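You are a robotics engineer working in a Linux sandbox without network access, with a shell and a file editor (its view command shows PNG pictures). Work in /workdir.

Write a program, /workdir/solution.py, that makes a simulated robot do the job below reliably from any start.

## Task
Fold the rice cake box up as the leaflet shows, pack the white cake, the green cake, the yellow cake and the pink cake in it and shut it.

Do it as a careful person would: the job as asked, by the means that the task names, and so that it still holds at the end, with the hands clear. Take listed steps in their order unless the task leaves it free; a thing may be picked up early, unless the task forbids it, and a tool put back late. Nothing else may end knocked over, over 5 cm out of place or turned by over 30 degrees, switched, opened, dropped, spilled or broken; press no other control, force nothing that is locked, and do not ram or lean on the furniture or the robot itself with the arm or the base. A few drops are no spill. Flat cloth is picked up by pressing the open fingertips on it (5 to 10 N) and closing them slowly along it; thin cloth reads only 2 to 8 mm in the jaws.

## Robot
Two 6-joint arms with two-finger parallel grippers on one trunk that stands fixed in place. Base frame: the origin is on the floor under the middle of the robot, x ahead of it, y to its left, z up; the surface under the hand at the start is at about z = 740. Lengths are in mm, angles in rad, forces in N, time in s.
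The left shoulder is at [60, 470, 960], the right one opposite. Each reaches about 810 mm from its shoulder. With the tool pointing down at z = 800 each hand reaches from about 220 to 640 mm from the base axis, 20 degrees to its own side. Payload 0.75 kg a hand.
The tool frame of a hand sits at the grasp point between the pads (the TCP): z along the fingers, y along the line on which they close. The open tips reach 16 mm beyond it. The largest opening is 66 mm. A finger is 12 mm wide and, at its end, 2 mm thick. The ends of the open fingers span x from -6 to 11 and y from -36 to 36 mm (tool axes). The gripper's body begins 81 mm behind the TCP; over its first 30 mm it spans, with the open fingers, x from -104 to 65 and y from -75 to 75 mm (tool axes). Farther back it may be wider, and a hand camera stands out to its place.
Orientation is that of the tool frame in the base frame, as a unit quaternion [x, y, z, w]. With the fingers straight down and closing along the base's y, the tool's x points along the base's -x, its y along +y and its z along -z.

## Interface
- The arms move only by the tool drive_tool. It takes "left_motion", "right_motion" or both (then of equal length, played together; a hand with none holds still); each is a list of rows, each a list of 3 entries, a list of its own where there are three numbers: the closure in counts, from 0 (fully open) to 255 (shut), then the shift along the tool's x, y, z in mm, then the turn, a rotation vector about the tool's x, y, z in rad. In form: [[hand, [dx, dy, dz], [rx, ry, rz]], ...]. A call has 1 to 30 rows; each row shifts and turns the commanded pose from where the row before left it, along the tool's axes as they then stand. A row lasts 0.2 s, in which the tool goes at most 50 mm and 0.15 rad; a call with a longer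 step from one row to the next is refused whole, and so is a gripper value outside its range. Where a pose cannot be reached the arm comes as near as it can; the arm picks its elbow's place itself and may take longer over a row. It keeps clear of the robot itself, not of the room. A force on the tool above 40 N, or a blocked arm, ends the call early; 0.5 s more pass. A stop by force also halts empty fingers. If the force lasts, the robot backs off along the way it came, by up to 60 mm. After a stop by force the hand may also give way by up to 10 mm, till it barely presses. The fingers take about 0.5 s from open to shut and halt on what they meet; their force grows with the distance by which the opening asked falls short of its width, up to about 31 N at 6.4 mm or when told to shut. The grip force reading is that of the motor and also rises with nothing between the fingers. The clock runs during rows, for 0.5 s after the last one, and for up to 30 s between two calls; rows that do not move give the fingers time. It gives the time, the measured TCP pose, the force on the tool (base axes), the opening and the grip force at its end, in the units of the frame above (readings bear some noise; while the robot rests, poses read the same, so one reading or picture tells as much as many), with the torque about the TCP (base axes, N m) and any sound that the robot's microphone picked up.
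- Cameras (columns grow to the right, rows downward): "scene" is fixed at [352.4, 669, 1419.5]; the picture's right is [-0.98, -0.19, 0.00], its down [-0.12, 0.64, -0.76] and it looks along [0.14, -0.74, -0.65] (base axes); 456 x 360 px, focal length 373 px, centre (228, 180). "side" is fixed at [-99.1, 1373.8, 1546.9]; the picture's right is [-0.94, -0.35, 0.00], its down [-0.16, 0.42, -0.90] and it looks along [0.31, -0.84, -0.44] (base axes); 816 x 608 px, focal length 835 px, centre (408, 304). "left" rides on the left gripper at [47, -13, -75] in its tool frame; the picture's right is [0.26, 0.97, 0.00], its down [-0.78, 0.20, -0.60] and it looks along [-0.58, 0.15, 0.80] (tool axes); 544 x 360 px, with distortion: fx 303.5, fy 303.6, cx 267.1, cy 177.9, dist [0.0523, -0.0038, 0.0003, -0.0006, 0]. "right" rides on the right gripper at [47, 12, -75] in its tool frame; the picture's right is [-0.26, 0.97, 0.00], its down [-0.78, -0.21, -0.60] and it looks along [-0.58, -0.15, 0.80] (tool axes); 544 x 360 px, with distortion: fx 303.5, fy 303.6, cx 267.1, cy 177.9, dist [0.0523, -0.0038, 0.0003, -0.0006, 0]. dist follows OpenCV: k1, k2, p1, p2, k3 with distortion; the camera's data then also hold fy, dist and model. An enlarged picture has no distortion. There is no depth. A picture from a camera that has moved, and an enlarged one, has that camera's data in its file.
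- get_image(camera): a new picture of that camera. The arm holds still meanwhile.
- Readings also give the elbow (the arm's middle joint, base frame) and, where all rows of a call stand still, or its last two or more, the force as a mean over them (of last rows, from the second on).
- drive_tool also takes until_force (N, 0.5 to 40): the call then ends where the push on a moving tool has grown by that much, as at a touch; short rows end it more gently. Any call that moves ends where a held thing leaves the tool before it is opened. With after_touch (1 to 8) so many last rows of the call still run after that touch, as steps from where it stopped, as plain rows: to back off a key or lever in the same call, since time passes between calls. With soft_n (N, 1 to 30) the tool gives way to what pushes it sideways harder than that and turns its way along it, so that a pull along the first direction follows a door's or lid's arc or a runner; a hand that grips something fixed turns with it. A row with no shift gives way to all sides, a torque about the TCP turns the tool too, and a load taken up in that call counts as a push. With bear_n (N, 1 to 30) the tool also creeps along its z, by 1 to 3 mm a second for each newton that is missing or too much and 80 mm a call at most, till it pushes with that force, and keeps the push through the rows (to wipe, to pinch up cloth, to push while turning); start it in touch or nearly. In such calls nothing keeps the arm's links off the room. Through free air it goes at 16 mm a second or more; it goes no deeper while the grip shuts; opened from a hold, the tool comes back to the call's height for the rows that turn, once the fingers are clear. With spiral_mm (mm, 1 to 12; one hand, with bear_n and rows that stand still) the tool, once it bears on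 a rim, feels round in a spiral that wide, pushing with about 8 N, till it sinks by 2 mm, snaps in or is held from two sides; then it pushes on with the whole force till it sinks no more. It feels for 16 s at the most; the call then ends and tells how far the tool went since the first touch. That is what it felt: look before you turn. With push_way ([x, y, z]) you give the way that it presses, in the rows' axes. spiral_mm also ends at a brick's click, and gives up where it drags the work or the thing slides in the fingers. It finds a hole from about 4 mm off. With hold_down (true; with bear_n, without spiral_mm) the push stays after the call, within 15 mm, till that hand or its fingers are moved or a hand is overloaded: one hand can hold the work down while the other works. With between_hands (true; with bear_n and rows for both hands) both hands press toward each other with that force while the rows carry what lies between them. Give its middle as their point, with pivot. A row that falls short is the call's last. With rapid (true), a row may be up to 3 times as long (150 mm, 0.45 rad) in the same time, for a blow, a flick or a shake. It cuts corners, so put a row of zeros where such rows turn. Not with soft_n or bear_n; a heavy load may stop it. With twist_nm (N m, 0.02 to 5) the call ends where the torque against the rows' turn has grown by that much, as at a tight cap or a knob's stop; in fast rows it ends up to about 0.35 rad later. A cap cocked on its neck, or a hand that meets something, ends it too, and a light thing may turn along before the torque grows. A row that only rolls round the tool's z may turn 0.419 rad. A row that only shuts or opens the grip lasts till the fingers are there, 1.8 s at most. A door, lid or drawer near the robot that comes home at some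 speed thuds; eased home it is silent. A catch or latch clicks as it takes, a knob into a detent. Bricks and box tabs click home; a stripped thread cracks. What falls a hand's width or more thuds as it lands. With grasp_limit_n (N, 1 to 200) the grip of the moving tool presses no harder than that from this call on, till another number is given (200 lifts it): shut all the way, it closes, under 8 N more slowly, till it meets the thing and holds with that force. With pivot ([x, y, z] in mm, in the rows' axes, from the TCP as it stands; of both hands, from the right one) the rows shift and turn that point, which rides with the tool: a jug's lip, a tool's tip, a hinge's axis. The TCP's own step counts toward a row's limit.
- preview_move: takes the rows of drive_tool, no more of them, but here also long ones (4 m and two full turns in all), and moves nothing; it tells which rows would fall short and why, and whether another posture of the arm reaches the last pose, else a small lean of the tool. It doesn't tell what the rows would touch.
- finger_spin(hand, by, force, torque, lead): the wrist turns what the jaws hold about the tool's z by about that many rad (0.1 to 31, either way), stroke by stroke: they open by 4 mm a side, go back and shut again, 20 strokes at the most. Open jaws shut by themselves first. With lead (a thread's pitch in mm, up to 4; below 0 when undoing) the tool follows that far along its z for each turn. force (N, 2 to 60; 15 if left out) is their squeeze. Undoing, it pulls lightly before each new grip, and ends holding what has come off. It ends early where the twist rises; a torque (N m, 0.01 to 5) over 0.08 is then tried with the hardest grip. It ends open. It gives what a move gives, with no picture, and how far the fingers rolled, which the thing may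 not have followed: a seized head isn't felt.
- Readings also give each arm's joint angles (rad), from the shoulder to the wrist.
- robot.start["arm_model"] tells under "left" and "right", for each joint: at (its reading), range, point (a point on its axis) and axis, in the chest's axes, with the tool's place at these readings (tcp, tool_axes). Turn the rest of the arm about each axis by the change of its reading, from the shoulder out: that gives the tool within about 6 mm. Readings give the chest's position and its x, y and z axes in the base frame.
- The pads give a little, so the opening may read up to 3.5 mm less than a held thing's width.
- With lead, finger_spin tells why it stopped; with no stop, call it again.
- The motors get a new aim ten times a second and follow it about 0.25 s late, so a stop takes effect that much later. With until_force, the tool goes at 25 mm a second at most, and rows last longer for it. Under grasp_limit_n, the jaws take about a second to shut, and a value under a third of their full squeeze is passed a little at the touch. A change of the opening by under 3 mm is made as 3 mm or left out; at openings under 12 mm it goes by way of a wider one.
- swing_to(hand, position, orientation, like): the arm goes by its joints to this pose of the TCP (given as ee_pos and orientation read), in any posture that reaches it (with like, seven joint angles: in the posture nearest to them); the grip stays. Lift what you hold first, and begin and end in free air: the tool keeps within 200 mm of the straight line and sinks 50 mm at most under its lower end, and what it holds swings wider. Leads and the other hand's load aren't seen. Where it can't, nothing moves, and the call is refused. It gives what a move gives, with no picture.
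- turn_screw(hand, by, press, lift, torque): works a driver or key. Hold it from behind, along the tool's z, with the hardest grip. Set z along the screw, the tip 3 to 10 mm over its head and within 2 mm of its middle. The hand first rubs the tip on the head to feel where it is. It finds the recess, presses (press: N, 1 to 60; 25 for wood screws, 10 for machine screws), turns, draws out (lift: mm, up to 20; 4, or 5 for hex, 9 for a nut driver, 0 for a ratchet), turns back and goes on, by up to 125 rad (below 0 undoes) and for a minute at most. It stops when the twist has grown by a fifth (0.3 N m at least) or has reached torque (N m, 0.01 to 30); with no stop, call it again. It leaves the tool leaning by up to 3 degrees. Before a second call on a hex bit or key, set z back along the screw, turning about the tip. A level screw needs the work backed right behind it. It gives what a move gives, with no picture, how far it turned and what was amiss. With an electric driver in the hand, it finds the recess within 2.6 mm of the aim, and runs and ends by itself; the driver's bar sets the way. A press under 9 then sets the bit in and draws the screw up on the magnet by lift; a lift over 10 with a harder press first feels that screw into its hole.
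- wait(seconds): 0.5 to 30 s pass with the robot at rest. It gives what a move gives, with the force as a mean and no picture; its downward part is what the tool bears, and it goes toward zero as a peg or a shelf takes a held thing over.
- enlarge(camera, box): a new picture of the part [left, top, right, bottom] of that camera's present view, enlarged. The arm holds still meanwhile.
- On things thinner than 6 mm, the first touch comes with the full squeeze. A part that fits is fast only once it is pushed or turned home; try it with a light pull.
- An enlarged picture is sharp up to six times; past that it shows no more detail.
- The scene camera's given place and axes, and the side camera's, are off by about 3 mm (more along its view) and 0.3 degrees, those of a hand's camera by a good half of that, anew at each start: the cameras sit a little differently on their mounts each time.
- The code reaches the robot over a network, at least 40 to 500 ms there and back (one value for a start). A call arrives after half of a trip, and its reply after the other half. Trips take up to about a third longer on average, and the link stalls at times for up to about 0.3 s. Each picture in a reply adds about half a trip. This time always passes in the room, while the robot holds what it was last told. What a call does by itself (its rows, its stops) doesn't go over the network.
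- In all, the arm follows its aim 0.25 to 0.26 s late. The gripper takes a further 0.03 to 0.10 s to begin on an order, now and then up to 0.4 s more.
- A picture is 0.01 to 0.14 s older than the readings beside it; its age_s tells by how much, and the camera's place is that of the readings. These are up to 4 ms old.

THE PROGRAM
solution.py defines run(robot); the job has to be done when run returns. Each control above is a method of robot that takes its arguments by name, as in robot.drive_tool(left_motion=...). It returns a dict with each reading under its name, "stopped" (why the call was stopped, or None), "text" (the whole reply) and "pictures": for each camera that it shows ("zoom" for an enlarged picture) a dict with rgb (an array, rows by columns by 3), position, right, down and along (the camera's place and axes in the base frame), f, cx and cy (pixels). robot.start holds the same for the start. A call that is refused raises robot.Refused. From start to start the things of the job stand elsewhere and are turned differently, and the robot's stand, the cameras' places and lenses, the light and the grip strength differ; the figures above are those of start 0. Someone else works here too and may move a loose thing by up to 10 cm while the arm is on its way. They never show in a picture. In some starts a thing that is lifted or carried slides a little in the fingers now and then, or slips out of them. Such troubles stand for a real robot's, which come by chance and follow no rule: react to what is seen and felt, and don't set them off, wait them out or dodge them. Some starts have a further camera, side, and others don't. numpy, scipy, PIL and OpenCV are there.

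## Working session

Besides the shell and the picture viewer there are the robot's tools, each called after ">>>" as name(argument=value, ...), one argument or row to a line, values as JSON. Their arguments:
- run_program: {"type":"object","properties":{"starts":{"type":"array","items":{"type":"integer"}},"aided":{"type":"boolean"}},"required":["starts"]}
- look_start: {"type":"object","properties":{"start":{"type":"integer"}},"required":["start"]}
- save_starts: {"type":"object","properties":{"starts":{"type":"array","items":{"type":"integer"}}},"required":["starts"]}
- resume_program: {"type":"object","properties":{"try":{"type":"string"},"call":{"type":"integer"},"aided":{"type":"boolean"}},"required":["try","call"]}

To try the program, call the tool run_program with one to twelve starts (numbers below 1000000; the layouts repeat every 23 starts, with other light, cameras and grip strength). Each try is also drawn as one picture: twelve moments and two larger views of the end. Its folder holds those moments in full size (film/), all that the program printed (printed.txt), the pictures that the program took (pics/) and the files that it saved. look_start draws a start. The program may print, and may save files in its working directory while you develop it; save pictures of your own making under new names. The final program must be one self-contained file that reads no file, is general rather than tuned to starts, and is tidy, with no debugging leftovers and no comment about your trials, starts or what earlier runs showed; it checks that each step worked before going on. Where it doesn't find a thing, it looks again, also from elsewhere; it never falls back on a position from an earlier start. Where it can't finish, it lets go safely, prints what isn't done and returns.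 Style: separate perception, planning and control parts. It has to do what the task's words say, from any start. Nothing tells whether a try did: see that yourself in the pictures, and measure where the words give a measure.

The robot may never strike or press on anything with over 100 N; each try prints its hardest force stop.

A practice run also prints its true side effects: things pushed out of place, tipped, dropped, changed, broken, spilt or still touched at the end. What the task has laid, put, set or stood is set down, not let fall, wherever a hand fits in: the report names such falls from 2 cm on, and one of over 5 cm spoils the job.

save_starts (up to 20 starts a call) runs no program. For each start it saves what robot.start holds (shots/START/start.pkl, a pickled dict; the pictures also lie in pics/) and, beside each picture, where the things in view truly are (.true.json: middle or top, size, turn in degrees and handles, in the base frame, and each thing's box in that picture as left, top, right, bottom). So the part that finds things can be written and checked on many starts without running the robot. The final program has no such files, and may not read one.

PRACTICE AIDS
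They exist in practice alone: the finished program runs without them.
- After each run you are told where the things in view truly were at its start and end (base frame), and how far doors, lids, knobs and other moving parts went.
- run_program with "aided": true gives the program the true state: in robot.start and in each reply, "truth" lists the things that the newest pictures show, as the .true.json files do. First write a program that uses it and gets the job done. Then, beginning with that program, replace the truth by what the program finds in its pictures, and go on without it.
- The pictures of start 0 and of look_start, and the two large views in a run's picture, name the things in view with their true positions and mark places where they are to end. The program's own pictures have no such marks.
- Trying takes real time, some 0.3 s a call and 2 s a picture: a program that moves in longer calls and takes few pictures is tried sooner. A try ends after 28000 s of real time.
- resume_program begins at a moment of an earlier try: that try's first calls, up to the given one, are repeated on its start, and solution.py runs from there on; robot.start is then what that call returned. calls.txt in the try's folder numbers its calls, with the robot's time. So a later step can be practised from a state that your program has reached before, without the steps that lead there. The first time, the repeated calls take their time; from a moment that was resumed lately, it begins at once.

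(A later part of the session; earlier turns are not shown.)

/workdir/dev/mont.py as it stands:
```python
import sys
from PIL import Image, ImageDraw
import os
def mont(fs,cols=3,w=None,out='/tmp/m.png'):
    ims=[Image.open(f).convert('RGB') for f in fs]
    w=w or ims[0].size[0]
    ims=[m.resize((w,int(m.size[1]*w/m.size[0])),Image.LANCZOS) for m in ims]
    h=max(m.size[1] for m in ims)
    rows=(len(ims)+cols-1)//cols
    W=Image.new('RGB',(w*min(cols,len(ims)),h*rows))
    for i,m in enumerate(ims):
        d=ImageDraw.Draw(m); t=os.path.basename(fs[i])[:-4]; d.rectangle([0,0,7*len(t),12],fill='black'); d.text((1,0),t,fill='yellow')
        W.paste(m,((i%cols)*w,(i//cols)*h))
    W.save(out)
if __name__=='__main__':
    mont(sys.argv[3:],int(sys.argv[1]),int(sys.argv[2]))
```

```bash
cd /workdir; cat dev/harness.py; cat dev/build.sh; ls runs | tail -8; ls runs/054_start10 | head -30
```

```text
"""wraps the program with logs, overlays and stage pickles"""
import os
for k in('OMP_NUM_THREADS','OPENBLAS_NUM_THREADS'): os.environ[k]='1'
import sys,pickle,glob,time,traceback,types
sys.path.insert(0,'/workdir/dev')
import numpy as np, cv2
cv2.setNumThreads(1)
import program as P
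from program import *
LOG=None;S=types.SimpleNamespace(job=None,truth={},fresh=set())
def fmt(x):
    if isinstance(x,np.ndarray): return '['+' '.join(f'{v:.1f}' if abs(v)<30 else f'{v:.0f}' for v in x.ravel())+']'
    if isinstance(x,(float,np.floating)): return f'{x:.1f}'
    return str(x)
def log(*a):
    global LOG
    LOG=LOG or open('log.txt','a');print(getattr(S.job.link,'count',0) if S.job else 0,*map(fmt,a),file=LOG,flush=True)
SHORT={'front':'F','top':'T','inner':'I','back':'B','lid':'L','flap':'Fl','left side':'sL','right side':'sR','left front ear':'feL','right front ear':'feR','left back ear':'beL','right back ear':'beR','left wing':'wL','right wing':'wR'}
TRUTH={'front':'front wall','top':'wall top','inner':'inner wall','back':'back wall','flap':'lid flap','left wing':'left lid wing','right wing':'right lid wing'}
def true_angles(): return {n:S.truth['rice cake box '+TRUTH.get(n,n)]['now'] for n in HINGES if 'rice cake box '+TRUTH.get(n,n) in S.truth}
def wrapm(cls,name):
    def deco(f):
        old=getattr(cls,name);setattr(cls,name,lambda *a,**k:f(old,*a,**k))
    return deco
@wrapm(Link,'call')
def _(old,s,name,**k):
    r=old(s,name,**k);s.count=getattr(s,'count',0)+1
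    t=r.get('truth')
    if name in('drive_tool','swing_to'): S.fresh=set()
    elif t:
        for x in (t['things'] if isinstance(t,dict) else t): S.truth[x['name']]=x;S.fresh.add(x['name'])
    if r.get('stopped'): log('STOP',r['stopped'][:150],[np.round(r[h+'_wrist_force']).tolist() for h in HANDS])
    for line in r['text'].split('\n'):
        if 'heard' in line or 'short' in line or 'reach' in line: log('  >>',line[:200])
    if name=='swing_to': log('swing',k['hand'],np.degrees(k['like']).round(),np.degrees(s.joints(k['hand'])).round())
    return r
@wrapm(Picture,'__init__')
def _(old,s,name,data,q=None):
    old(s,name,data,q);s.rgb=data['rgb'];s.n=getattr(S.job.link,'count',0) if S.job else 0
def overlay(pic,frames,tag=''):
    im=np.ascontiguousarray(pic.rgb[...,::-1]).copy();e=silhouette(pic.eye,frames)
    for p,t in zip(pic.project(e.point),e.on_table):
        if pic.covers(p,0): cv2.circle(im,(int(p[0]*16),int(p[1]*16)),12,(0,0,255) if t else (255,0,0),-1,cv2.LINE_AA,4)
    cv2.imwrite(f'v{pic.n:04d}_{pic.name}{tag}.jpg',im)
@wrapm(Tracker,'fit')
def _(old,s,*a,**k):
    f=old(s,*a,**k);S.fits.append(f'{f.agree:.0f}/{f.seen:.0f}');return f
S.fits=[]
def state_text(tr):
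    ta=true_angles();a=tr.angles;b=S.truth.get('rice cake box');p=place_of(tr.box);s=fmt(p)
    if b and 'rice cake box' in S.fresh:
        d=p-vec(*b['centre'][:2],b['yaw']+90);d[2]=(d[2]+180)%360-180;s+=' err'+fmt(d.round())+(f" tilt{b['tilt']}" if b['tilt'] else '')
    for n in HINGES:
        t=ta.get(n) if 'rice cake box '+TRUTH.get(n,n) in S.fresh else None
        if abs(a[n])>1.5 or abs(t or 0)>1.5:
            old=S.shown.get(n)
            if old is None or abs(old-a[n])>2.5 or (t is not None and abs(t-a[n])>3):
                s+=f' {SHORT[n]}={a[n]:.0f}'+('' if t is None else f'({t:.0f})');S.shown[n]=a[n]
    return s
S.shown={}
@wrapm(Eyes,'track')
def _(old,s,pictures,guesses=({},)):
    S.fits=[];ok=old(s,pictures,guesses)
    for p in pictures: overlay(p,s.tracker.frames,'' if ok else '_X')
    log('look' if ok else 'LOST',''.join(p.name[:1] if p.name in HANDS else p.name[:2].upper() for p in pictures),','.join(S.fits),state_text(s.tracker));return ok
@wrapm(Eyes,'find_cake')
def _(old,s,name,pictures,centre,reach,floor_at):
    c=old(s,name,pictures,centre,reach,floor_at);t=S.truth.get(name+' cake')
    log('cake',name,len(pictures),reach,'none' if c is None else f'{c.x:.0f} {c.y:.0f} y{c.yaw:.0f} f{c.floor-740:.0f} s{c.score:.2f}',
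        '' if not t else f"true {t['centre']} {t['yaw']} t{t['tilt']}" if c is None else f"err {c.x-t['centre'][0]:.0f} {c.y-t['centre'][1]:.0f} {c.floor+15-t['centre'][2]:.0f} y{(c.yaw-t['yaw']+45)%90-45:.0f} t{t['tilt']}");return c
@wrapm(Planner,'route')
def _(old,s,agenda):
    t=time.process_time();r=old(s,agenda);log('route',r[0],'->',r[-1],len(r),f'{time.process_time()-t:.0f}s');return r
@wrapm(Workplace,'reach_for')
def _(old,s,plan,names):
    log('reach',type(plan.way).__name__,f'm={plan.margin:.0f}',' '.join(f'{h[0]}{p.flip:+d}{p.bend:+d}' for h,p in plan.postures.items()));ok=old(s,plan,names)
    if not ok: log('NOT AS PLANNED')
    return ok
def fingers(h):
    T=inverse(h.frame)@h.tool;return f'A/B {fmt(apply(T,[0,-h.flip*h.gap/2,16]))} {fmt(apply(T,[0,h.flip*h.gap/2,16]))} gap {h.gap} F {fmt(h.frame[:3,:3].T@h.force)} q {np.degrees(h.link.joints(h.name)).round().astype(int).tolist()}'
@wrapm(Stroke,'seat')
def _(old,s):
    old(s);s.trace=[];log('seated',f'{s.way.angle:.0f} d={s.way.depth:.0f}',fingers(s.hand))
@wrapm(Stroke,'push')
def _(old,s,*a,**k):
    old(s,*a,**k);s.trace.append(f'{s.lean:.0f}:{s.hand.gap:.0f}/{s.hand.squeeze:.0f}/{s.hand.force[2]:.0f}')
for _n in('pry','fold'):
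    @wrapm(Stroke,_n)
    def _(old,s,*a,_n=_n):
        r=old(s,*a);log(_n,f'{r:.0f}',' '.join(s.trace));return r
@wrapm(Hand,'grip')
def _(old,s,gap,*a,**k):
    old(s,gap,*a,**k)
    if gap==0: log('gripped',s.name[0],fingers(s),s.squeeze)
def room_picture(job):
    h=job.room.heights;im=cv2.applyColorMap(np.clip(h*1.2,0,255).astype('u1'),cv2.COLORMAP_JET);im[h==0]=0
    im=cv2.resize(im,None,fx=4,fy=4,interpolation=cv2.INTER_NEAREST)
    for p in edge_points(job.tracker.frames): cv2.circle(im,(int((p[1]+705)*.4),int((p[0]+5)*.4)),0,(255,255,255),-1)
    for c in job.cakes.values(): cv2.circle(im,(int((c.y+705)*.4),int((c.x+5)*.4)),10,(0,255,255),1)
    cv2.imwrite('room.png',im[::-1,::-1])
def save(job,number):
    robot,reading,agenda=job.link.robot,job.link.reading,job.agenda;job.link.robot=None;job.agenda=[];job.link.reading={k:v for k,v in reading.items() if k!='pictures'}
    keep=job.room.cells,job.room.distance,job.eyes.fixed;job.room.cells=job.room.distance=None
    job.eyes.fixed={n:Picture.__new__(Picture) for n in keep[2]}
    for n,p in keep[2].items(): job.eyes.fixed[n].__dict__={k:v for k,v in p.__dict__.items() if k not in('rgb','colour')}
    pickle.dump((job,number),open(f"stage{number:02d}_c{getattr(job.link,'count',0)}_t{S.time:.1f}.pkl",'wb'))
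    job.link.robot,job.link.reading,job.agenda=robot,reading,agenda;job.room.cells,job.room.distance,job.eyes.fixed=keep
def load(path,robot=None):
    job,number=pickle.load(open(path,'rb'));job.link.robot=robot;job.room.cells=Room().cells
    job.room.measure([c for n,c in job.cakes.items() if not job.packed(n)]);S.job=job;return job,number
def run(robot,until=99,stage=None):
    if stage:
        job,first=load(glob.glob('/workdir/runs/'+stage)[0],robot)
    else: job,first=Job(robot),0
    S.job=job;steps=job.steps();t0=time.process_time()
    for number,(what,step,_) in list(enumerate(steps))[first:until]:
        S.time=job.link.reading['time_s'];log('=====',number,what,f't={S.time:.0f} cpu={time.process_time()-t0:.0f}')
        if number: save(job,number)
        job.agenda=[task for _,_,task in steps[number:] if task]
        try: step()
        except (Failure,Stopped,robot.Refused) as trouble:
            log('GIVEN UP',trouble);job.free_hands();print('GIVEN UP at',number,trouble);return
        except Exception:
            log(traceback.format_exc());print('CRASH at',number,traceback.format_exc().splitlines()[-1]);return
        if number==0: room_picture(job)
    S.time=job.link.reading['time_s'];save(job,number+1);log('END',f't={S.time:.0f} cpu={time.process_time()-t0:.0f}');print('END')
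#!/bin/bash
cd /workdir; cat src/p[1-9]_*.py > dev/program.py
051_start3
051_start4
052_start1
053_start1
054_start0
054_start1
054_start10
054_start7
calls.txt
film
film.png
log.txt
pics
printed.txt
room.png
solution.py
stage01_c43_t130.8.pkl
stage02_c110_t224.3.pkl
stage03_c237_t403.4.pkl
stage04_c284_t477.7.pkl
stage05_c296_t500.7.pkl
stage06_c308_t522.3.pkl
stage07_c320_t543.0.pkl
stage08_c400_t683.4.pkl
stage09_c459_t770.6.pkl
stage10_c562_t945.2.pkl
v0000_scene.jpg
v0000_side.jpg
v0004_left.jpg
v0005_scene.jpg
v0008_left.jpg
v0009_scene.jpg
v0011_left.jpg
v0012_scene.jpg
v0016_left.jpg
v0017_scene.jpg
v0021_left.jpg
v0022_scene.jpg
```

```bash
cd /workdir; cut -c1-230 runs/054_start1/log.txt | sed -n '1,200p' | grep -v "^[0-9]* look [lr]SC" | tail -75
```

```text
157 seated 16 d=14 A/B [0.5 -74 2.7] [1.0 -138 -0.2] gap 63.6 F [-1.1 3.4 25.6] q [47, 59, 52, 4, 73, 63]
165 fold 85 -3:59/4/18 6:58/6/14 15:56/7/14 24:54/6/15 33:51/4/18 38:47/6/13 38:47/5/15 38:47/5/13
168 look lr 290/341,290/342,289/340 [406 164 9.5] err[2.0 1.0 -1.0] sR=34(35)
168 reach Straddle m=22 l-1+1
171 look lr 250/280 [406 164 9.6] err[2.0 1.0 -0.0]
174 seated 34 d=20 A/B [-0.1 -63 1.7] [1.1 -129 2.4] gap 65.9 F [1.7 1.2 26.7] q [45, 52, 66, 5, 63, 59]
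183 fold 144 0:63/5/17 9:59/5/16 18:48/3/14 27:38/0/13 36:29/0/19 38:20/0/21 38:13/7/21 38:13/8/23 38:13/8/23
186 look lr 281/350,233/326,229/325 [405 183 7.9] err[2.0 0.0 -0.0] sR=72(77) feR=-4(-1) beR=-2(-1)
186 reach Straddle m=22 l-1+1
189 look lr 319/367 [405 183 7.9] err[2.0 0.0 -0.0] sR=76(77) feR=-4(-1)
192 seated 76 d=49 A/B [0.1 -37 2.7] [0.9 -102 3.1] gap 64.5 F [-2.1 5.2 25.0] q [43, 45, 80, 5, 57, 55]
198 fold 161 0:55/2/16 9:49/5/12 18:40/3/9 26:32/1/10 26:25/5/11 26:23/5/10
201 look lr 283/338,252/333 [405 209 5.9] err[2.0 0.0 -0.0] sR=79(79) feR=-5(-1)
201 reach Straddle m=22 l-1+1
204 look lr 319/375 [406 209 5.9] err[3.0 0.0 -0.0] feR=-5(-1)
207 seated 79 d=51 A/B [-0.9 -37 3.0] [-0.5 -102 3.9] gap 64.9 F [1.2 1.2 20.9] q [41, 42, 86, 5, 53, 50]
212 fold 161 0:55/1/11 9:48/6/8 18:42/3/10 26:32/2/7 26:24/4/8
215 look lr 322/403,311/398 [407 238 2.8] err[3.0 1.0 -0.0] feR=-5(-1)
215 ===== 3 folding in the left front ear t=421 cpu=24
215 route [407 238 2.8] -> [407 266 14.8] 3 3s
215 reach Slide m=22 l+1+1
218 look lr 364/428 [407 238 2.8] err[3.0 1.0 -0.0] feR=-5(-1)
226 look lr 354/426 [416 266 2.3] err[2.0 0.0 -1.0] feR=-5(-1)
226 route [416 266 2.3] -> [388 238 8.3] 3 2s
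226 reach Slide m=22 l+1+1
229 look lr 357/424 [416 266 2.4] err[2.0 0.0 -1.0] feR=-6(-1)
237 look lr 365/426 [389 235 5.5] err[2.0 1.0 -1.0] feR=-5(-1)
237 reach EarRoll m=18 l+1+1
241 look lr 295/380 [389 235 5.5] err[2.0 1.0 -0.0] feR=-5(-1)
244 gripped l A/B [-122 96 29.8] [-122 94 30.0] gap 1.9 F [2.4 0.3 1.8] q [31, 7, 145, 16, 26, -158] 32.9
250 look lr 288/382,304/386,155/359 [409 260 20.2] err[2.0 0.0 0.0] feL=57(76)
250 reach EarRoll m=22 l+1+1
253 look lr 314/390 [409 260 20.3] err[2.0 -0.0 0.0] feL=57(76)
256 gripped l A/B [-105 53 34] [-104 51 34] gap 1.9 F [-0.8 0.1 2.9] q [36, 12, 134, 11, 30, -69] 32.7
262 look lr 355/384,332/379,332/379 [412 266 22.6] err[1.0 0.0 -0.0] feL=86(86) feR=-5(-1)
262 ===== 4 folding in the right front ear t=502 cpu=34
262 reach EarRoll m=22 l+1+1
265 look lr 361/428 [413 266 22.6] err[2.0 0.0 -0.0] feR=-5(-1)
268 gripped l A/B [-124 -95 27.9] [-124 -93 28.3] gap 1.9 F [-2.5 2.6 4.3] q [50, 39, 87, 1, 67, 84] 32.6
274 look lr 296/350,274/350,276/348 [419 263 20.1] err[2.0 0.0 0.0] feR=82(82)
274 ===== 5 folding in the left back ear t=526 cpu=36
274 reach EarRoll m=22 l-1+1
277 look lr 340/382 [419 263 20.1] err[2.0 0.0 0.0]
280 gripped l A/B [118 95 26.6] [118 93 26.8] gap 1.9 F [-4.0 2.4 1.3] q [6, 33, 98, 12, 49, 33] 33.4
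286 look lr 335/404,314/402,312/412 [400 276 5.2] err[2.0 0.0 -1.0] beL=77(76)
286 reach EarRoll m=22 l+1+1
290 look lr 312/376 [400 276 5.2] err[2.0 0.0 -1.0]
293 gripped l A/B [89 46 34] [87 45 35] gap 1.9 F [-2.5 1.6 0.5] q [14, 32, 98, 12, 50, 121] 32.4
299 look lr 296/373,264/365,296/373 [392 285 -0.7] err[2.0 0.0 -1.0] beL=85(85)
299 ===== 6 folding in the right back ear t=576 cpu=39
299 reach EarRoll m=22 l-1+1
303 look lr 320/386 [392 285 -0.7] err[2.0 -0.0 -1.0]
306 gripped l A/B [122 -93 28.0] [122 -91 28.4] gap 1.9 F [-3.2 2.1 1.1] q [33, 54, 58, -5, 77, -142] 33.1
312 look lr 284/337,265/332,268/334 [382 276 6.2] err[2.0 -0.0 0.0] beR=80(80)
312 ===== 7 locking the front wall t=606 cpu=41
312 route [382 276 6.2] -> [340 150 42] 10 1s
312 reach Slide m=22 l+1+1
315 look lr 370/414 [382 276 6.2] err[2.0 -0.0 0.0]
323 LOST lr 32/376 [342 148 43] err[6.0 -9.0 23.0]
325 look lrSCSI 761/956 [337 157 19.5] err[1.0 0.0 -0.0]
325 route [337 157 19.5] -> [351 143 44] 5 1s
325 reach Slide m=22 l+1+1
328 look lr 344/421 [337 157 19.6] err[1.0 0.0 -0.0]
336 LOST lr 37/378 [355 146 42] err[11.0 2.0 20.0]
338 look lrSCSI 746/938 [346 144 22.3] err[2.0 0.0 0.0]
338 route [346 144 22.3] -> [346 158 40] 4 2s
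338 reach Slide m=22 l+1+1
341 look lr 344/405 [346 144 22.2] err[2.0 0.0 0.0]
349 LOST lr 40/376 [347 160 39] err[-1.0 -2.0 16.0]
351 look lrSCSI 759/980 [350 162 22.7] err[2.0 0.0 -0.0]
351 route [350 162 22.7] -> [350 148 41] 4 2s
351 reach Slide m=22 l+1+1
354 look lr 352/416 [350 162 22.7] err[2.0 0.0 -0.0]
362 look lr 240/397 [347 141 26.2] err[2.0 -0.0 0.0] sL=83(83)
362 GIVEN UP there is no place within reach to work on the box
```

```bash
cd /workdir; cut -c1-230 runs/054_start0/log.txt | grep -v "^[0-9]* look [lr]SC" | tail -60
```

```text
111 seated 5 d=11 A/B [-1.1 76 -0.1] [0.2 141 -2.8] gap 65.0 F [-0.6 -0.8 20.6] q [40, 32, 108, 0, 42, 12]
116 pry 50 -3:59/8/22 12:58/5/24 22:57/8/22 30:56/4/24 38:55/5/24
119 look lr 277/314,277/314 [325 97 -20.9] err[-1.0 -4.0 0.0] sL=20(20)
119 reach Straddle m=22 l+1+1
122 look lr 276/316 [325 97 -20.9] err[-1.0 -4.0 0.0]
125 seated 20 d=15 A/B [-0.9 74 -0.1] [0.4 137 -2.8] gap 63.7 F [1.9 -1.5 14.7] q [41, 32, 107, 0, 42, 14]
133 fold 86 -3:57/4/16 6:55/5/21 15:54/5/20 24:52/6/24 33:50/5/27 38:48/4/24 38:48/9/22 38:48/8/20
136 look lr 262/312,262/312 [325 90 -21.0] err[-1.0 -4.0 0.0] sL=39(38)
136 reach Straddle m=22 l+1+1
139 look lr 260/314 [325 90 -21.0] err[-1.0 -4.0 -0.0]
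142 seated 39 d=22 A/B [1.8 62 1.0] [3.4 128 1.7] gap 65.7 F [4.2 -4.4 22.4] q [45, 34, 103, -5, 45, 21]
151 fold 145 0:59/5/20 9:52/3/20 18:43/0/23 27:32/0/26 36:22/0/26 38:16/8/25 38:14/8/21 38:14/8/19 38:14/8/20
154 look lr 251/302,252/302,210/312 [326 86 -19.8] err[-1.0 -4.0 -1.0] sL=78(78)
154 reach Straddle m=22 l+1+1
157 look lr 257/307 [326 86 -19.8] err[-1.0 -4.0 -1.0]
160 seated 78 d=51 A/B [1.5 35 0.6] [2.5 99 1.2] gap 64.4 F [1.8 -1.2 14.9] q [48, 35, 100, -4, 47, 26]
168 fold 159 0:55/2/13 9:50/4/15 18:42/4/12 26:36/5/21 26:32/9/22 26:25/9/24 26:26/9/22 26:25/8/20
171 look lr 269/330,269/330 [326 82 -18.5] err[-1.0 -5.0 -0.0] sL=86(85) feL=-8(-7) beL=-7(-8)
171 ===== 2 raising the right side t=274 cpu=22
171 reach Straddle m=22 l-1+1
174 look lr 228/318 [326 82 -18.5] err[-1.0 -5.0 -0.0]
177 seated 0 d=11 A/B [-1.8 -77 1.2] [-1.3 -141 -1.5] gap 64.4 F [5.4 -3.4 23.4] q [66, 55, 61, -5, 68, 46]
179 pry 20 -4:58/9/22 12:48/0/13
182 look lr 236/315,236/315 [328 86 -19.7] err[-1.0 -5.0 -1.0]
182 reach Straddle m=22 l-1+1
185 look lr 209/276 [327 86 -19.7] err[-2.0 -5.0 -1.0]
188 seated -0 d=11 A/B [0.0 -76 1.0] [1.4 -140 -1.8] gap 64.4 F [2.3 -0.8 26.8] q [65, 54, 62, -4, 68, 45]
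190 pry 20 -4:59/9/24 12:48/0/15
193 look lr 238/318,238/318 [325 87 -19.6] err[-1.0 -4.0 -1.0]
193 reach Straddle m=22 l-1+1
196 look lr 212/254 [325 87 -19.6] err[-1.0 -4.0 -1.0]
199 seated -0 d=11 A/B [-2.2 -76 1.4] [-1.6 -140 -1.5] gap 64.0 F [-0.4 3.2 29.5] q [66, 54, 63, -4, 67, 45]
201 pry 20 -4:60/8/28 12:48/0/17
204 look lr 236/279,236/279 [323 87 -19.1] err[-2.0 -4.0 -0.0]
204 reach Straddle m=22 l-1+1
207 look lr 198/278 [323 87 -19.1] err[-2.0 -4.0 -0.0]
210 seated 0 d=11 A/B [-3.3 -75 1.9] [-2.2 -139 -0.9] gap 64.0 F [-3.9 7.6 27.8] q [65, 54, 63, -4, 68, 45]
212 pry 20 -4:60/9/27 12:48/0/17
215 look lr 232/310,232/310 [322 86 -19.1] err[-1.0 -4.0 -0.0]
215 reach Straddle m=22 l-1+1
218 look lr 212/281 [322 86 -19.1] err[-1.0 -4.0 -0.0]
221 seated -0 d=11 A/B [-2.7 -77 1.7] [-2.1 -143 -0.9] gap 66.0 F [3.2 -2.2 25.2] q [66, 54, 63, -4, 67, 46]
223 pry 20 -4:58/10/26 12:50/0/16
226 look lr 234/314,234/314 [322 88 -19.6] err[-1.0 -4.0 -1.0]
226 reach Straddle m=22 l-1+1
229 look lr 212/294 [322 88 -19.6] err[-1.0 -4.0 -1.0]
232 seated -0 d=11 A/B [-0.7 -75 1.1] [0.4 -140 -1.8] gap 65.0 F [4.1 -1.1 25.0] q [66, 53, 64, -5, 67, 46]
234 pry 20 -4:59/9/25 12:48/0/16
237 look lr 262/333,262/333 [322 88 -20.0] err[-1.0 -4.0 -0.0]
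237 reach Straddle m=22 l-1+1
240 look lr 207/292 [321 88 -20.0] err[-2.0 -4.0 -0.0]
243 seated -0 d=11 A/B [-2.9 -78 1.3] [-2.0 -144 -1.3] gap 66.0 F [1.8 -1.1 28.9] q [66, 53, 64, -4, 67, 45]
245 pry 20 -4:58/8/27 12:50/0/17
248 look lr 248/316,248/316 [322 88 -20.0] err[-1.0 -4.0 0.0]
248 reach Straddle m=22 l-1+1
251 look lr 205/274 [322 88 -19.9] err[-1.0 -4.0 0.0]
254 seated -0 d=11 A/B [-2.0 -75 1.4] [-1.3 -139 -1.4] gap 64.4 F [2.4 1.3 26.4] q [66, 53, 65, -4, 67, 45]
256 pry 20 -4:60/9/24 12:47/0/14
259 look lr 239/300,238/300 [321 88 -20.3] err[-2.0 -5.0 -0.0]
259 GIVEN UP the right side does not stay up
```

```bash
cd /workdir; cut -c1-210 runs/054_start10/log.txt | grep -v "^[0-9]* look [lr]SC" | awk '$1>=318' | head -150
```

```text
320 look lr 290/348,274/344,284/344 [438 373 29.6] err[-1.0 -0.0 -0.0] beR=84(80)
320 ===== 7 locking the front wall t=543 cpu=42
320 route [438 373 29.6] -> [354 149 42] 17 1s
320 reach Slide m=22 l+1+1
323 look lr 384/435 [438 372 29.6] err[-1.0 -1.0 -0.0] beR=84(80)
331 look lr 362/434 [367 180 37] err[-2.0 -2.0 0.0] beR=83(79)
331 route [367 180 37] -> [339 152 43] 3 2s
331 reach Slide m=22 l+1+1
334 look lr 376/423 [367 180 37] err[-2.0 -2.0 0.0] beR=83(79)
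342 look lr 361/423 [339 152 39] err[-1.0 -2.0 0.0]
342 reach FrontRoll m=11 l+1+1 r+1+1
345 look lr 347/387 [339 152 39] err[-1.0 -2.0 0.0]
348 gripped l A/B [10.8 91 24.9] [10.8 93 24.7] gap 1.9 F [-0.2 4.4 2.2] q [47, 17, 130, 0, 27, 84] 31.1
364 STOP stopped in row 5 (right hand): the held thing left the tool; the commanded pose is now the measured one [[1.0, 0.0, 0.0], [0.0, -1.0, 2.0]]
374 look lr 118/167,110/140,114/160,113/183 [338 155 40] err[-1.0 -3.0 -0.0] F=51(90) T=58(78) I=36(101) feL=86(90) sR=80(89) feR=77(90)
374 reach FrontRoll m=12 l+1+1 r+1+1
379 look lr 278/326 [337 155 40] err[-2.0 -3.0 -0.0] F=51(90) T=58(78) I=36(101) feL=86(90) sR=83(89) feR=77(90)
382 gripped l A/B [10.2 86 25.0] [10.2 88 25.0] gap 1.9 F [0.6 -0.8 2.0] q [47, 20, 123, -1, 38, 86] 31.6
394   >> heard: click, click
400 look lr 120/160 [338 158 40] err[-1.0 -2.0 -0.0] F=91(90) T=82(80) I=98(99) feR=77(90)
400 ===== 8 raising the left wing t=683 cpu=51
400 reach Straddle m=22 l+1+1
405 look lr 298/334 [339 158 40] err[-0.0 -2.0 -0.0] F=88 feL=87(90) sR=85(89)
408 seated -0 d=16 A/B [223 62 4.2] [224 127 0.5] gap 64.9 F [1.4 -3.4 20.9] q [13, 30, 111, 1, 36, 49]
410 pry 20 -4:56/9/28 12:45/0/25
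413 look lr 302/336,302/336 [340 158 39] err[0.0 -1.0 0.0] feL=85(90) sR=85(89)
413 reach Straddle m=22 l+1+1
416 look lr 298/334 [340 157 39] err[0.0 -2.0 0.0] feL=83(90) sR=84(89) beR=82(79)
419 seated 1 d=16 A/B [224 62 4.4] [225 126 0.6] gap 64.1 F [2.2 -3.6 21.6] q [14, 31, 110, 1, 36, 49]
424 pry 50 -4:55/9/33 12:53/10/30 22:52/5/30 30:50/7/31 38:49/7/33
427 look lr 300/336,300/336 [346 152 40] err[0.0 -2.0 0.0] feL=83(90) wL=24(24) sR=84(89) beR=83(79)
427 reach Straddle m=22 l+1+1
430 look lr 300/338 [346 152 40] err[0.0 -2.0 0.0] feL=83(90) sR=84(89) beR=83(79)
433 seated 24 d=23 A/B [222 58 3.8] [223 123 0.7] gap 65.5 F [0.3 -1.0 25.1] q [14, 32, 108, 0, 38, 52]
441 fold 153 -3:59/7/22 6:56/5/24 15:52/5/24 24:46/7/26 33:36/0/25 38:25/0/22 38:15/0/23 38:10/4/22
444 look lr 284/328,244/333,254/334 [352 148 39] err[1.0 -2.0 0.0] feL=83(90) wL=78(78) sR=84(89) beR=83(79)
444 reach Straddle m=13 l+1+1
447 look lr 300/340 [352 148 39] err[1.0 -2.0 0.0] feL=83(90) sR=84(89) beR=83(79)
450 seated 78 d=44 A/B [223 37 2.9] [223 100 3.1] gap 63.8 F [-0.7 2.3 16.4] q [18, 36, 98, -3, 46, 56]
456 fold 172 0:48/3/16 9:42/5/20 18:36/3/18 26:28/0/24 26:18/0/22 26:11/0/22
459 look lr 286/326,280/326 [356 141 38] err[0.0 -2.0 -0.0] feL=83(90) wL=92(93) sR=84(89) beR=83(79)
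459 ===== 9 raising the right wing t=771 cpu=57
459 route [356 141 38] -> [496 197 122] 15 2s
459 reach Slide m=22 l-1+1
462 look lr 270/349 [356 142 38] err[-0.0 -1.0 -0.0] T=84(80) feL=84(90) sR=84(89) feR=79(90) beR=83(79)
465 gripped l A/B [-76 10.1 26.0] [-85 10.1 26.1] gap 8.4 F [-2.2 -3.1 8.7] q [59, 32, 100, -1, 48, 5] 31.4
471 look lr 288/362 [500 208 122] err[-1.0 -2.0 -0.0] T=84(81) feL=85(90) feR=80(90) beR=83(79)
471 reach Straddle m=21 l+1+1
474 look lr 332/362 [500 208 122] err[-1.0 -2.0 -0.0] sR=89(89)
477 seated 0 d=16 A/B [220 -66 2.1] [219 -132 -0.8] gap 65.2 F [-1.0 1.5 24.7] q [3, 34, 103, 0, 45, -58]
480 pry 20 -4:58/7/23 12:56/9/11 22:41/0/8
483 look lr 328/360,328/360 [505 211 123] err[-0.0 -3.0 0.0] feR=81(90) beR=79(79) wR=4(6)
483 reach Straddle m=22 l+1+1
486 look lr 328/361 [505 211 123] err[-0.0 -3.0 0.0] feL=82
489 seated 4 d=16 A/B [221 -67 2.3] [221 -131 -0.6] gap 64.1 F [0.9 1.8 27.2] q [3, 34, 104, 0, 45, -57]
493 pry 20 -3:57/9/14 12:55/4/12 22:54/5/9 30:42/0/6
496 look lr 326/354,326/354 [505 212 124] err[-0.0 -2.0 -0.0] wR=15(16)
496 reach Straddle m=22 l+1+1
499 look lr 326/360 [505 212 124] err[-0.0 -2.0 -0.0]
502 seated 15 d=21 A/B [221 -60 2.2] [220 -125 -0.7] gap 64.1 F [0.5 4.6 28.0] q [3, 33, 106, 0, 44, -56]
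510 fold 104 -3:61/6/20 6:59/6/13 15:57/5/11 24:51/4/9 33:41/0/21 38:36/12/24 38:36/12/21 38:36/13/21
513 look lr 360/388,361/388,360/388 [501 205 127] err[-0.0 -2.0 0.0] wR=29(29)
513 reach Straddle m=22 l+1+1
516 look lr 332/360 [501 205 127] err[0.0 -2.0 0.0] feR=83(90)
519 seated 28 d=24 A/B [222 -59 2.3] [221 -123 -0.3] gap 64.3 F [-0.7 -0.9 29.0] q [5, 30, 111, 0, 41, -51]
527 STOP stopped in row 2 (left hand): the held thing left the tool; the commanded pose is now the measured one [[0.0, -0.0, 4.0], [-0.0, 1.0, 1.0]]
528 fold 155 -3:59/1/20 6:54/6/13 15:51/4/10 24:43/0/10 33:33/0/27 38:23/0/24 38:14/1/21 38:10/2/20
531 look lr 318/344,282/356,288/357 [499 193 130] err[-1.0 -2.0 -0.0] feR=82(90) wR=82(82)
531 reach Straddle m=22 l+1+1
534 look lr 339/365 [499 193 130] err[-1.0 -2.0 -0.0] feR=83(90)
537 seated 82 d=44 A/B [221 -38 2.1] [221 -102 2.0] gap 64.5 F [-1.4 1.0 22.5] q [10, 27, 118, -2, 36, -41]
544 fold 169 0:46/3/10 9:44/6/7 18:35/2/4 26:25/0/17 26:16/2/19 26:14/9/21 26:14/9/18
547 look lr 322/348,322/348 [495 182 134] err[-0.0 -3.0 0.0] feR=83(90) wR=85(85)
547 reach Straddle m=22 l+1+1
550 look lr 343/364 [495 182 134] err[-0.0 -3.0 0.0] feR=84(90)
553 seated 85 d=44 A/B [221 -39 2.3] [221 -103 2.4] gap 64.2 F [-1.8 -0.6 20.6] q [14, 25, 122, -2, 33, -33]
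559 fold 169 0:45/0/10 9:42/4/8 18:33/2/4 26:23/0/22 26:14/2/19 26:14/9/21
562 look lr 296/328,296/328 [491 171 139] err[-0.0 -2.0 0.0] feR=83(90)
562 ===== 10 raising the flap t=945 cpu=67
562 reach Straddle m=8 l+1+1
565 look lr 296/329 [491 171 139] err[-0.0 -2.0 0.0]
568 seated -0 d=16 A/B [262 -1.5 3.9] [327 -1.8 -0.3] gap 64.9 F [-1.9 -2.7 20.0] q [26, 13, 148, 2, 16, 70]
569 STOP stopped in row 5 (left hand): the force on the tool passed its limit at 46 N (the readings are from after the stop); the commanded pose is now the mea [[-1.0, 1.0, 8.0], [0.0, -1.0, 0.0]]
574 look lr 294/327,294/328,229/327,229/327 [490 172 139] err[-1.0 -2.0 0.0] feL=85 beL=76(78)
574 reach Straddle m=8 l+1+1
577 look lr 295/327 [490 171 139] err[-1.0 -3.0 0.0]
580 seated -0 d=16 A/B [263 -1.4 4.3] [328 -2.0 -0.0] gap 65.1 F [-2.0 -1.8 27.7] q [26, 12, 149, 2, 15, 70]
581 STOP stopped in row 3 (left hand): the force on the tool passed its limit at 42 N (the readings are from after the stop); the commanded pose is now the mea [[-1.0, 2.0, 9.0], [-0.0, 0.0, 1.0]]
586 look lr 296/329,295/328,231/328,232/326 [490 171 139] err[-1.0 -3.0 0.0] beL=74(78)
586 reach Straddle m=8 l+1+1
589 look lr 296/328 [490 171 139] err[-1.0 -3.0 0.0] beL=73(78)
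592 seated 0 d=16 A/B [264 0.0 3.9] [329 -0.8 0.0] gap 65.3 F [0.1 -3.0 28.0] q [26, 12, 149, 2, 16, 70]
593 STOP stopped in row 4 (left hand): the force on the tool passed its limit at 43 N (the readings are from after the stop); the commanded pose is now the mea [[-0.0, 1.0, 7.0], [0.0, 0.0, 1.0]]
598 look lr 298/330,274/358,254/360,254/358 [489 173 139] err[0.0 -2.0 0.0] beL=72(78)
598 reach Straddle m=7 l+1+1
601 look lr 319/360 [489 173 139] err[-0.0 -2.0 0.0] beL=72(78)
604 seated 0 d=16 A/B [264 -1.0 3.9] [329 -1.8 -0.0] gap 65.0 F [0.0 -1.6 17.5] q [26, 12, 149, 1, 15, 70]
606 pry 20 -4:56/9/37 12:45/0/19
609 look lr 295/328,295/328 [488 174 139] err[-1.0 -2.0 0.0] beL=72(78)
609 reach Straddle m=7 l+1+1
612 look lr 321/358 [488 173 139] err[-1.0 -3.0 0.0] beL=72(78) feR=80
615 seated 0 d=16 A/B [265 -0.5 3.7] [329 -0.8 -0.1] gap 64.6 F [-2.5 -1.7 22.0] q [26, 12, 149, 2, 15, 70]
617 pry 20 -4:55/9/38 12:47/0/22
620 look lr 296/327,296/327 [489 173 139] err[-1.0 -2.0 0.0] beL=72(78)
620 reach Straddle m=7 l+1+1
623 look lr 298/329 [489 172 139] err[-1.0 -3.0 0.0] beL=71(78)
626 seated 1 d=16 A/B [263 -1.5 4.4] [327 -2.3 0.1] gap 64.8 F [-2.0 -1.5 21.1] q [26, 12, 149, 3, 15, 69]
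627 STOP stopped in row 4 (left hand): the force on the tool passed its limit at 47 N (the readings are from after the stop); the commanded pose is now the mea [[-1.0, 3.0, 9.0], [0.0, -0.0, 1.0]]
632 look lr 300/328,299/329,234/329,234/328 [489 172 139] err[-1.0 -3.0 0.0] beL=71(78)
632 reach Straddle m=7 l+1+1
635 look lr 294/326 [489 172 139] err[-1.0 -3.0 0.0] beL=71(78)
638 seated 1 d=16 A/B [265 -1.5 3.9] [330 -1.7 -0.1] gap 64.7 F [-2.2 -1.6 23.9] q [26, 12, 149, 2, 15, 70]
639 STOP stopped in row 5 (left hand): the force on the tool passed its limit at 43 N (the readings are from after the stop); the commanded pose is now the mea [[-1.0, 2.0, 8.0], [0.0, 0.0, 0.0]]
644 look lr 298/328,296/328,234/327,234/326 [490 172 139] err[-1.0 -2.0 0.0] beL=71(78)
644 reach Straddle m=8 l+1+1
647 look lr 298/330 [490 172 139] err[-1.0 -2.0 0.0] beL=71(78)
650 seated 1 d=16 A/B [264 -2.2 4.1] [329 -2.4 0.1] gap 65.1 F [-2.6 -0.6 21.4] q [26, 12, 149, 2, 15, 70]
651 STOP stopped in row 4 (left hand): the force on the tool passed its limit at 45 N (the readings are from after the stop); the commanded pose is now the mea [[-2.0, 1.0, 7.0], [0.0, 1.0, -1.0]]
656 look lr 302/326,302/326,236/326,236/326 [492 170 139] err[0.0 -2.0 0.0] Fl=2(1) beL=71(78)
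656 GIVEN UP the flap does not stay up
```

```bash
cd /workdir; head -40 runs/054_start0/log.txt | cut -c1-200; ls runs/054_start0/ | grep -E "v01(7|8)"; head -20 runs/054_start1/log.txt | cut -c1-160
```

```text
0 ===== 0 finding the blank t=0 cpu=0
0 look SCSI 438/524 [317 106 -22.9]
4 look lSC 393/469 [317 107 -22.9] err[3.0 -7.0 0.0]
5   >> left hand out of reach, approached as far as the arm can: row 24 (row 24: the arm would meet the robot's body; short by 6.0 mm and 0.087 rad)
6   >> left hand out of reach, approached as far as the arm can: row 1 (row 1: the arm would meet the robot's body; short by 5.0 mm and 0.07 rad)
7   >> left hand out of reach, approached as far as the arm can: row 1 (row 1: the arm would meet the robot's body; short by 12.0 mm and 0.087 rad)
9 look lSC 238/284 [316 108 -23.0] err[2.0 -6.0 0.0]
10   >> left hand out of reach, approached as far as the arm can: row 1 (row 1: the arm would meet the robot's body; short by 35.0 mm and 0.157 rad)
12 look lSC 236/284 [316 108 -23.0] err[2.0 -6.0 0.0]
13   >> left hand out of reach, approached as far as the arm can: row 1 (row 1: the arm would meet the robot's body; short by 52.0 mm and 0.07 rad)
14   >> left hand out of reach, approached as far as the arm can: row 2 (row 2: the arm would meet the robot's body; short by 2.0 mm and 0.122 rad)
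16 look lSC 232/278 [316 108 -23.0] err[2.0 -6.0 0.0]
17   >> left hand out of reach, approached as far as the arm can: row 2 (row 2: the arm would meet the robot's body; short by 7.0 mm and 0.035 rad)
18   >> left hand out of reach, approached as far as the arm can: row 2 (row 2: the arm would meet the robot's body; short by 2.0 mm and 0.087 rad)
19   >> left hand out of reach, approached as far as the arm can: row 1 (row 1: the arm would meet the robot's body; short by 4.0 mm and 0.07 rad)
21 look lSC 228/274 [316 108 -23.0] err[2.0 -6.0 0.0]
22   >> left hand out of reach, approached as far as the arm can: row 1 (row 1: the arm would meet the robot's body; short by 21.0 mm and 0.157 rad)
23   >> left hand out of reach, approached as far as the arm can: row 20 (row 20: joint 6 at its end (1 is at the shoulder); short by 5.0 mm and 0.087 rad)
24   >> left hand out of reach, approached as far as the arm can: row 1 (row 1: joint 6 at its end (1 is at the shoulder); short by 13.0 mm and 0.105 rad)
26 look rSC 412/488 [314 108 -23.1] err[0.0 -6.0 -0.0]
31 look rSC 321/436 [314 108 -23.1] err[-0.0 -6.0 -0.0]
35 look rSC 360/416 [313 109 -23.1] err[-1.0 -5.0 -0.0]
39 look rSC 404/468 [313 109 -23.2] err[-1.0 -5.0 -0.0]
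43 look rSC 286/344 [312 109 -23.2] err[-2.0 -5.0 -0.0]
44 cake yellow 12 450 341 -241 y48 f12 s0.85 err -3 -7 0 y-4 t0
44 cake green 12 450 475 -212 y60 f12 s0.59 err -1 -8 0 y-4 t0
51 cake white 2 200 422 -292 y54 f12 s0.69 err -3 -6 0 y-2 t0
51 cake green 2 200 472 -210 y60 f12 s0.82 err -4 -6 0 y-4 t0
51 cake yellow 2 200 339 -240 y51 f12 s0.89 err -5 -6 0 y-1 t0
51 cake pink 2 200 391 -158 y60 f12 s0.87 err -4 -6 0 y0 t0
51 ===== 1 raising the left side t=119 cpu=10
51 reach Straddle m=22 l+1+1
53   >> left hand out of reach, approached as far as the arm can: row 1 (row 1: joint 6 at its end (1 is at the shoulder); short by 23.0 mm and 0.087 rad)
55 look lr 224/337 [313 110 -23.5] err[-1.0 -4.0 -0.0]
56 STOP stopped in row 2 (left hand): the arm was blocked; the commanded pose is now the measured one [[2.0, -2.0, -2.0], [-0.0, 1.0, -0.0]]
58 look lr 234/359,234/359,169/365,178/388 [313 110 -23.4] err[-1.0 -4.0 -0.0]
58 reach Straddle m=22 l+1+1
62 look lr 236/290 [312 109 -23.4] err[-2.0 -5.0 -0.0]
65 seated 0 d=11 A/B [-1.2 78 0.5] [-0.3 144 -2.3] gap 66.0 F [3.7 -1.1 17.6] q [40, 30, 110, 0, 41, 11]
67 pry 20 -4:57/9/20 12:49/0/18
v0170_left.jpg
v0171_right.jpg
v0173_left.jpg
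v0174_right.jpg
v0181_left.jpg
v0182_right.jpg
v0184_left.jpg
v0185_right.jpg
0 ===== 0 finding the blank t=0 cpu=0
0 look SCSI 464/572 [379 185 8.8]
4 look lSC 362/464 [379 186 8.8] err[0.0 1.0 -0.0]
8 look lSC 292/384 [381 186 8.8] err[2.0 1.0 -0.0]
11 look lSC 356/462 [382 186 8.8] err[3.0 1.0 -0.0]
16 look lSC 342/411 [382 186 8.8] err[3.0 1.0 -0.0]
20 look lSC 298/388 [382 186 8.8] err[3.0 1.0 -0.0]
25 look rSC 422/504 [381 186 8.7] err[2.0 1.0 -0.0]
29 look rSC 396/453 [381 185 8.7] err[2.0 -0.0 -0.0]
33 look rSC 321/468 [381 185 8.7] err[2.0 0.0 -0.0]
36 look rSC 306/430 [381 185 8.7] err[2.0 0.0 -0.0]
40 look rSC 398/476 [380 185 8.7] err[1.0 0.0 -0.0]
42 cake yellow 12 450 397 -247 y0 f12 s0.72 err 2 -10 0 y-2 t0
42 cake green 12 450 478 -130 y12 f12 s0.76 err 1 -1 0 y-2 t0
49 cake white 2 200 490 -224 y6 f12 s0.74 err 0 -0 0 y0 t0
49 cake green 2 200 478 -128 y15 f12 s0.76 err 2 2 0 y1 t0
49 cake yellow 2 200 394 -238 y3 f12 s0.85 err -0 -0 0 y1 t0
49 cake pink 2 200 362 -164 y9 f12 s0.83 err 0 0 0 y-1 t0
49 ===== 1 raising the left side t=168 cpu=10
49 reach Straddle m=22 l+1+1
```

```bash
cd /workdir; sed -n '38,62p' runs/054_start0/log.txt | cut -c1-200; head -12 runs/054_start0/calls.txt | cut -c1-250; python dev/mont.py 2 540 runs/054_start0/v0173_left.jpg runs/054_start0/v0174_right.jpg runs/054_start0/v0181_left.jpg runs/054_start0/v0182_right.jpg
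```

```text
62 look lr 236/290 [312 109 -23.4] err[-2.0 -5.0 -0.0]
65 seated 0 d=11 A/B [-1.2 78 0.5] [-0.3 144 -2.3] gap 66.0 F [3.7 -1.1 17.6] q [40, 30, 110, 0, 41, 11]
67 pry 20 -4:57/9/20 12:49/0/18
70 look lr 290/336,290/336 [313 110 -23.5] err[-2.0 -5.0 -0.0]
70 reach Straddle m=22 l+1+1
73 look lr 291/334 [313 110 -23.5] err[-2.0 -5.0 -0.0]
76 seated 0 d=11 A/B [-2.6 75 0.1] [-0.9 140 -2.7] gap 65.3 F [5.5 -5.6 17.9] q [40, 30, 111, 1, 40, 10]
78 pry 20 -4:59/9/23 12:50/0/20
81 look lr 290/350,290/350 [314 111 -23.7] err[-2.0 -4.0 -1.0]
81 reach Straddle m=22 l+1+1
84 look lr 292/340 [314 111 -23.7] err[-2.0 -4.0 -1.0]
87 seated 0 d=11 A/B [-3.6 78 -0.0] [-2.5 143 -2.6] gap 65.3 F [-3.4 -1.0 20.3] q [40, 31, 110, 1, 41, 10]
90 pry 20 -4:61/8/25 12:56/10/27 22:43/0/24
93 look lr 287/328,287/328 [319 107 -23.0] err[-2.0 -4.0 0.0] sL=3(2)
93 reach Straddle m=22 l+1+1
96 look lr 286/332 [319 107 -23.0] err[-2.0 -4.0 0.0]
99 seated 3 d=11 A/B [-2.7 76 0.1] [-1.1 141 -2.7] gap 65.0 F [2.4 -2.4 19.2] q [40, 31, 109, 1, 41, 11]
102 pry 20 -3:59/8/20 12:58/5/20 22:45/0/16
105 look lr 284/322,284/322 [322 103 -22.3] err[-1.0 -5.0 -0.0]
105 reach Straddle m=22 l+1+1
108 look lr 286/322 [322 103 -22.2] err[-1.0 -5.0 -0.0]
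111 seated 5 d=11 A/B [-1.1 76 -0.1] [0.2 141 -2.8] gap 65.0 F [-0.6 -0.8 20.6] q [40, 32, 108, 0, 42, 12]
116 pry 50 -3:59/8/22 12:58/5/24 22:57/8/22 30:56/4/24 38:55/5/24
119 look lr 277/314,277/314 [325 97 -20.9] err[-1.0 -4.0 0.0] sL=20(20)
119 reach Straddle m=22 l+1+1
1 7.3 s drive_tool
2 13.5 s drive_tool
3 13.7 s get_image
4 13.9 s enlarge
5 19.7 s drive_tool
6 20.6 s drive_tool
7 21.4 s drive_tool
8 21.6 s get_image
9 21.8 s enlarge
10 23.1 s drive_tool
11 23.3 s get_image
12 23.5 s enlarge
```

View /tmp/m.png

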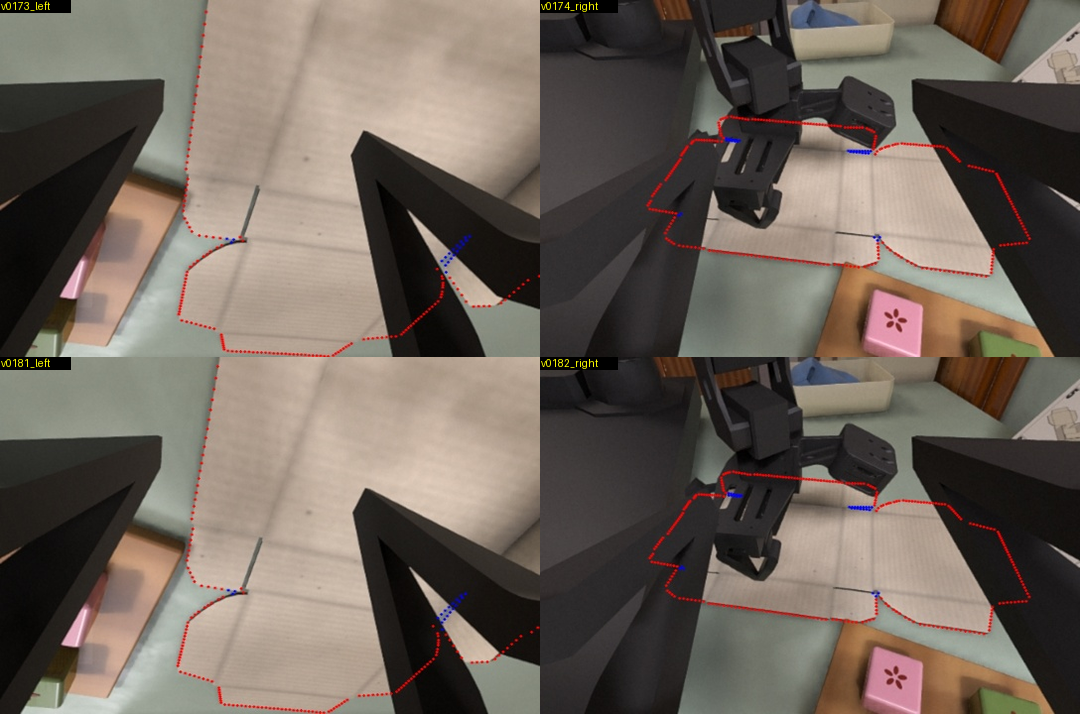

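```bash
cd /workdir; python dev/mont.py 2 540 runs/054_start10/v0373_left.jpg runs/054_start10/v0374_right.jpg runs/054_start1/v0249_left.jpg runs/054_start1/v0250_right.jpg; grep -n "pry" runs/054_start1/log.txt runs/054_start10/log.txt | cut -c1-150 | head -20; sed -n 1,14p runs/054_start7/log.txt | cut -c1-200;  grep -m3 "body" runs/054_start7/log.txt | cut -c1-200
```

```text
runs/054_start1/log.txt:23:58 pry 20 -4:60/9/31 12:49/0/24
runs/054_start1/log.txt:28:72 pry 50 -4:58/9/29 12:57/9/28 22:56/6/28 30:55/8/27 38:54/5/29
runs/054_start1/log.txt:50:134 pry 20 -4:60/9/28 12:59/9/16 22:44/0/15
runs/054_start1/log.txt:55:148 pry 20 -3:58/6/17 12:57/9/15 22:56/5/14 30:54/6/13 38:38/0/9
runs/054_start10/log.txt:43:119 pry 20 -4:58/9/26 12:56/9/14 22:45/0/12
runs/054_start10/log.txt:48:131 pry 20 -4:58/6/28 12:56/8/14 22:43/0/14
runs/054_start10/log.txt:53:144 pry 20 -3:58/5/21 12:56/7/15 22:56/5/14 30:40/0/12
runs/054_start10/log.txt:58:158 pry 50 -3:57/5/19 12:56/6/14 22:54/6/14 30:52/4/11 38:45/8/15
runs/054_start10/log.txt:142:410 pry 20 -4:56/9/28 12:45/0/25
runs/054_start10/log.txt:147:424 pry 50 -4:55/9/33 12:53/10/30 22:52/5/30 30:50/7/31 38:49/7/33
runs/054_start10/log.txt:168:480 pry 20 -4:58/7/23 12:56/9/11 22:41/0/8
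runs/054_start10/log.txt:173:493 pry 20 -3:57/9/14 12:55/4/12 22:54/5/9 30:42/0/6
runs/054_start10/log.txt:215:606 pry 20 -4:56/9/37 12:45/0/19
runs/054_start10/log.txt:220:617 pry 20 -4:55/9/38 12:47/0/22
0 ===== 0 finding the blank t=0 cpu=0
0 look SCSI 468/575 [329 157 19.9]
4 look lSC 394/506 [327 156 20.1] err[0.0 8.0 0.0]
5   >> left hand out of reach, approached as far as the arm can: row 24 (row 24: the arm would meet the robot's body; short by 5.0 mm and 0.087 rad)
6   >> left hand out of reach, approached as far as the arm can: row 1 (row 1: the arm would meet the robot's body; short by 5.0 mm and 0.07 rad)
7   >> left hand out of reach, approached as far as the arm can: row 1 (row 1: the arm would meet the robot's body; short by 12.0 mm and 0.087 rad)
9 look lSC 252/306 [325 156 20.2] err[-2.0 8.0 0.0]
10   >> left hand out of reach, approached as far as the arm can: row 1 (row 1: the arm would meet the robot's body; short by 37.0 mm and 0.157 rad)
12 look lSC 250/305 [325 156 20.2] err[-2.0 8.0 0.0]
13   >> left hand out of reach, approached as far as the arm can: row 1 (row 1: the arm would meet the robot's body; short by 29.0 mm and 0.017 rad)
16 look lSC 234/281 [325 156 20.2] err[-2.0 8.0 0.0]
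19 look lSC 279/342 [325 156 20.2] err[-2.0 8.0 0.0]
22 look rSC 432/559 [324 155 20.2] err[-3.0 7.0 0.0]
26 look rSC 315/414 [323 155 20.2] err[-4.0 7.0 0.0]
5   >> left hand out of reach, approached as far as the arm can: row 24 (row 24: the arm would meet the robot's body; short by 5.0 mm and 0.087 rad)
6   >> left hand out of reach, approached as far as the arm can: row 1 (row 1: the arm would meet the robot's body; short by 5.0 mm and 0.07 rad)
7   >> left hand out of reach, approached as far as the arm can: row 1 (row 1: the arm would meet the robot's body; short by 12.0 mm and 0.087 rad)
```

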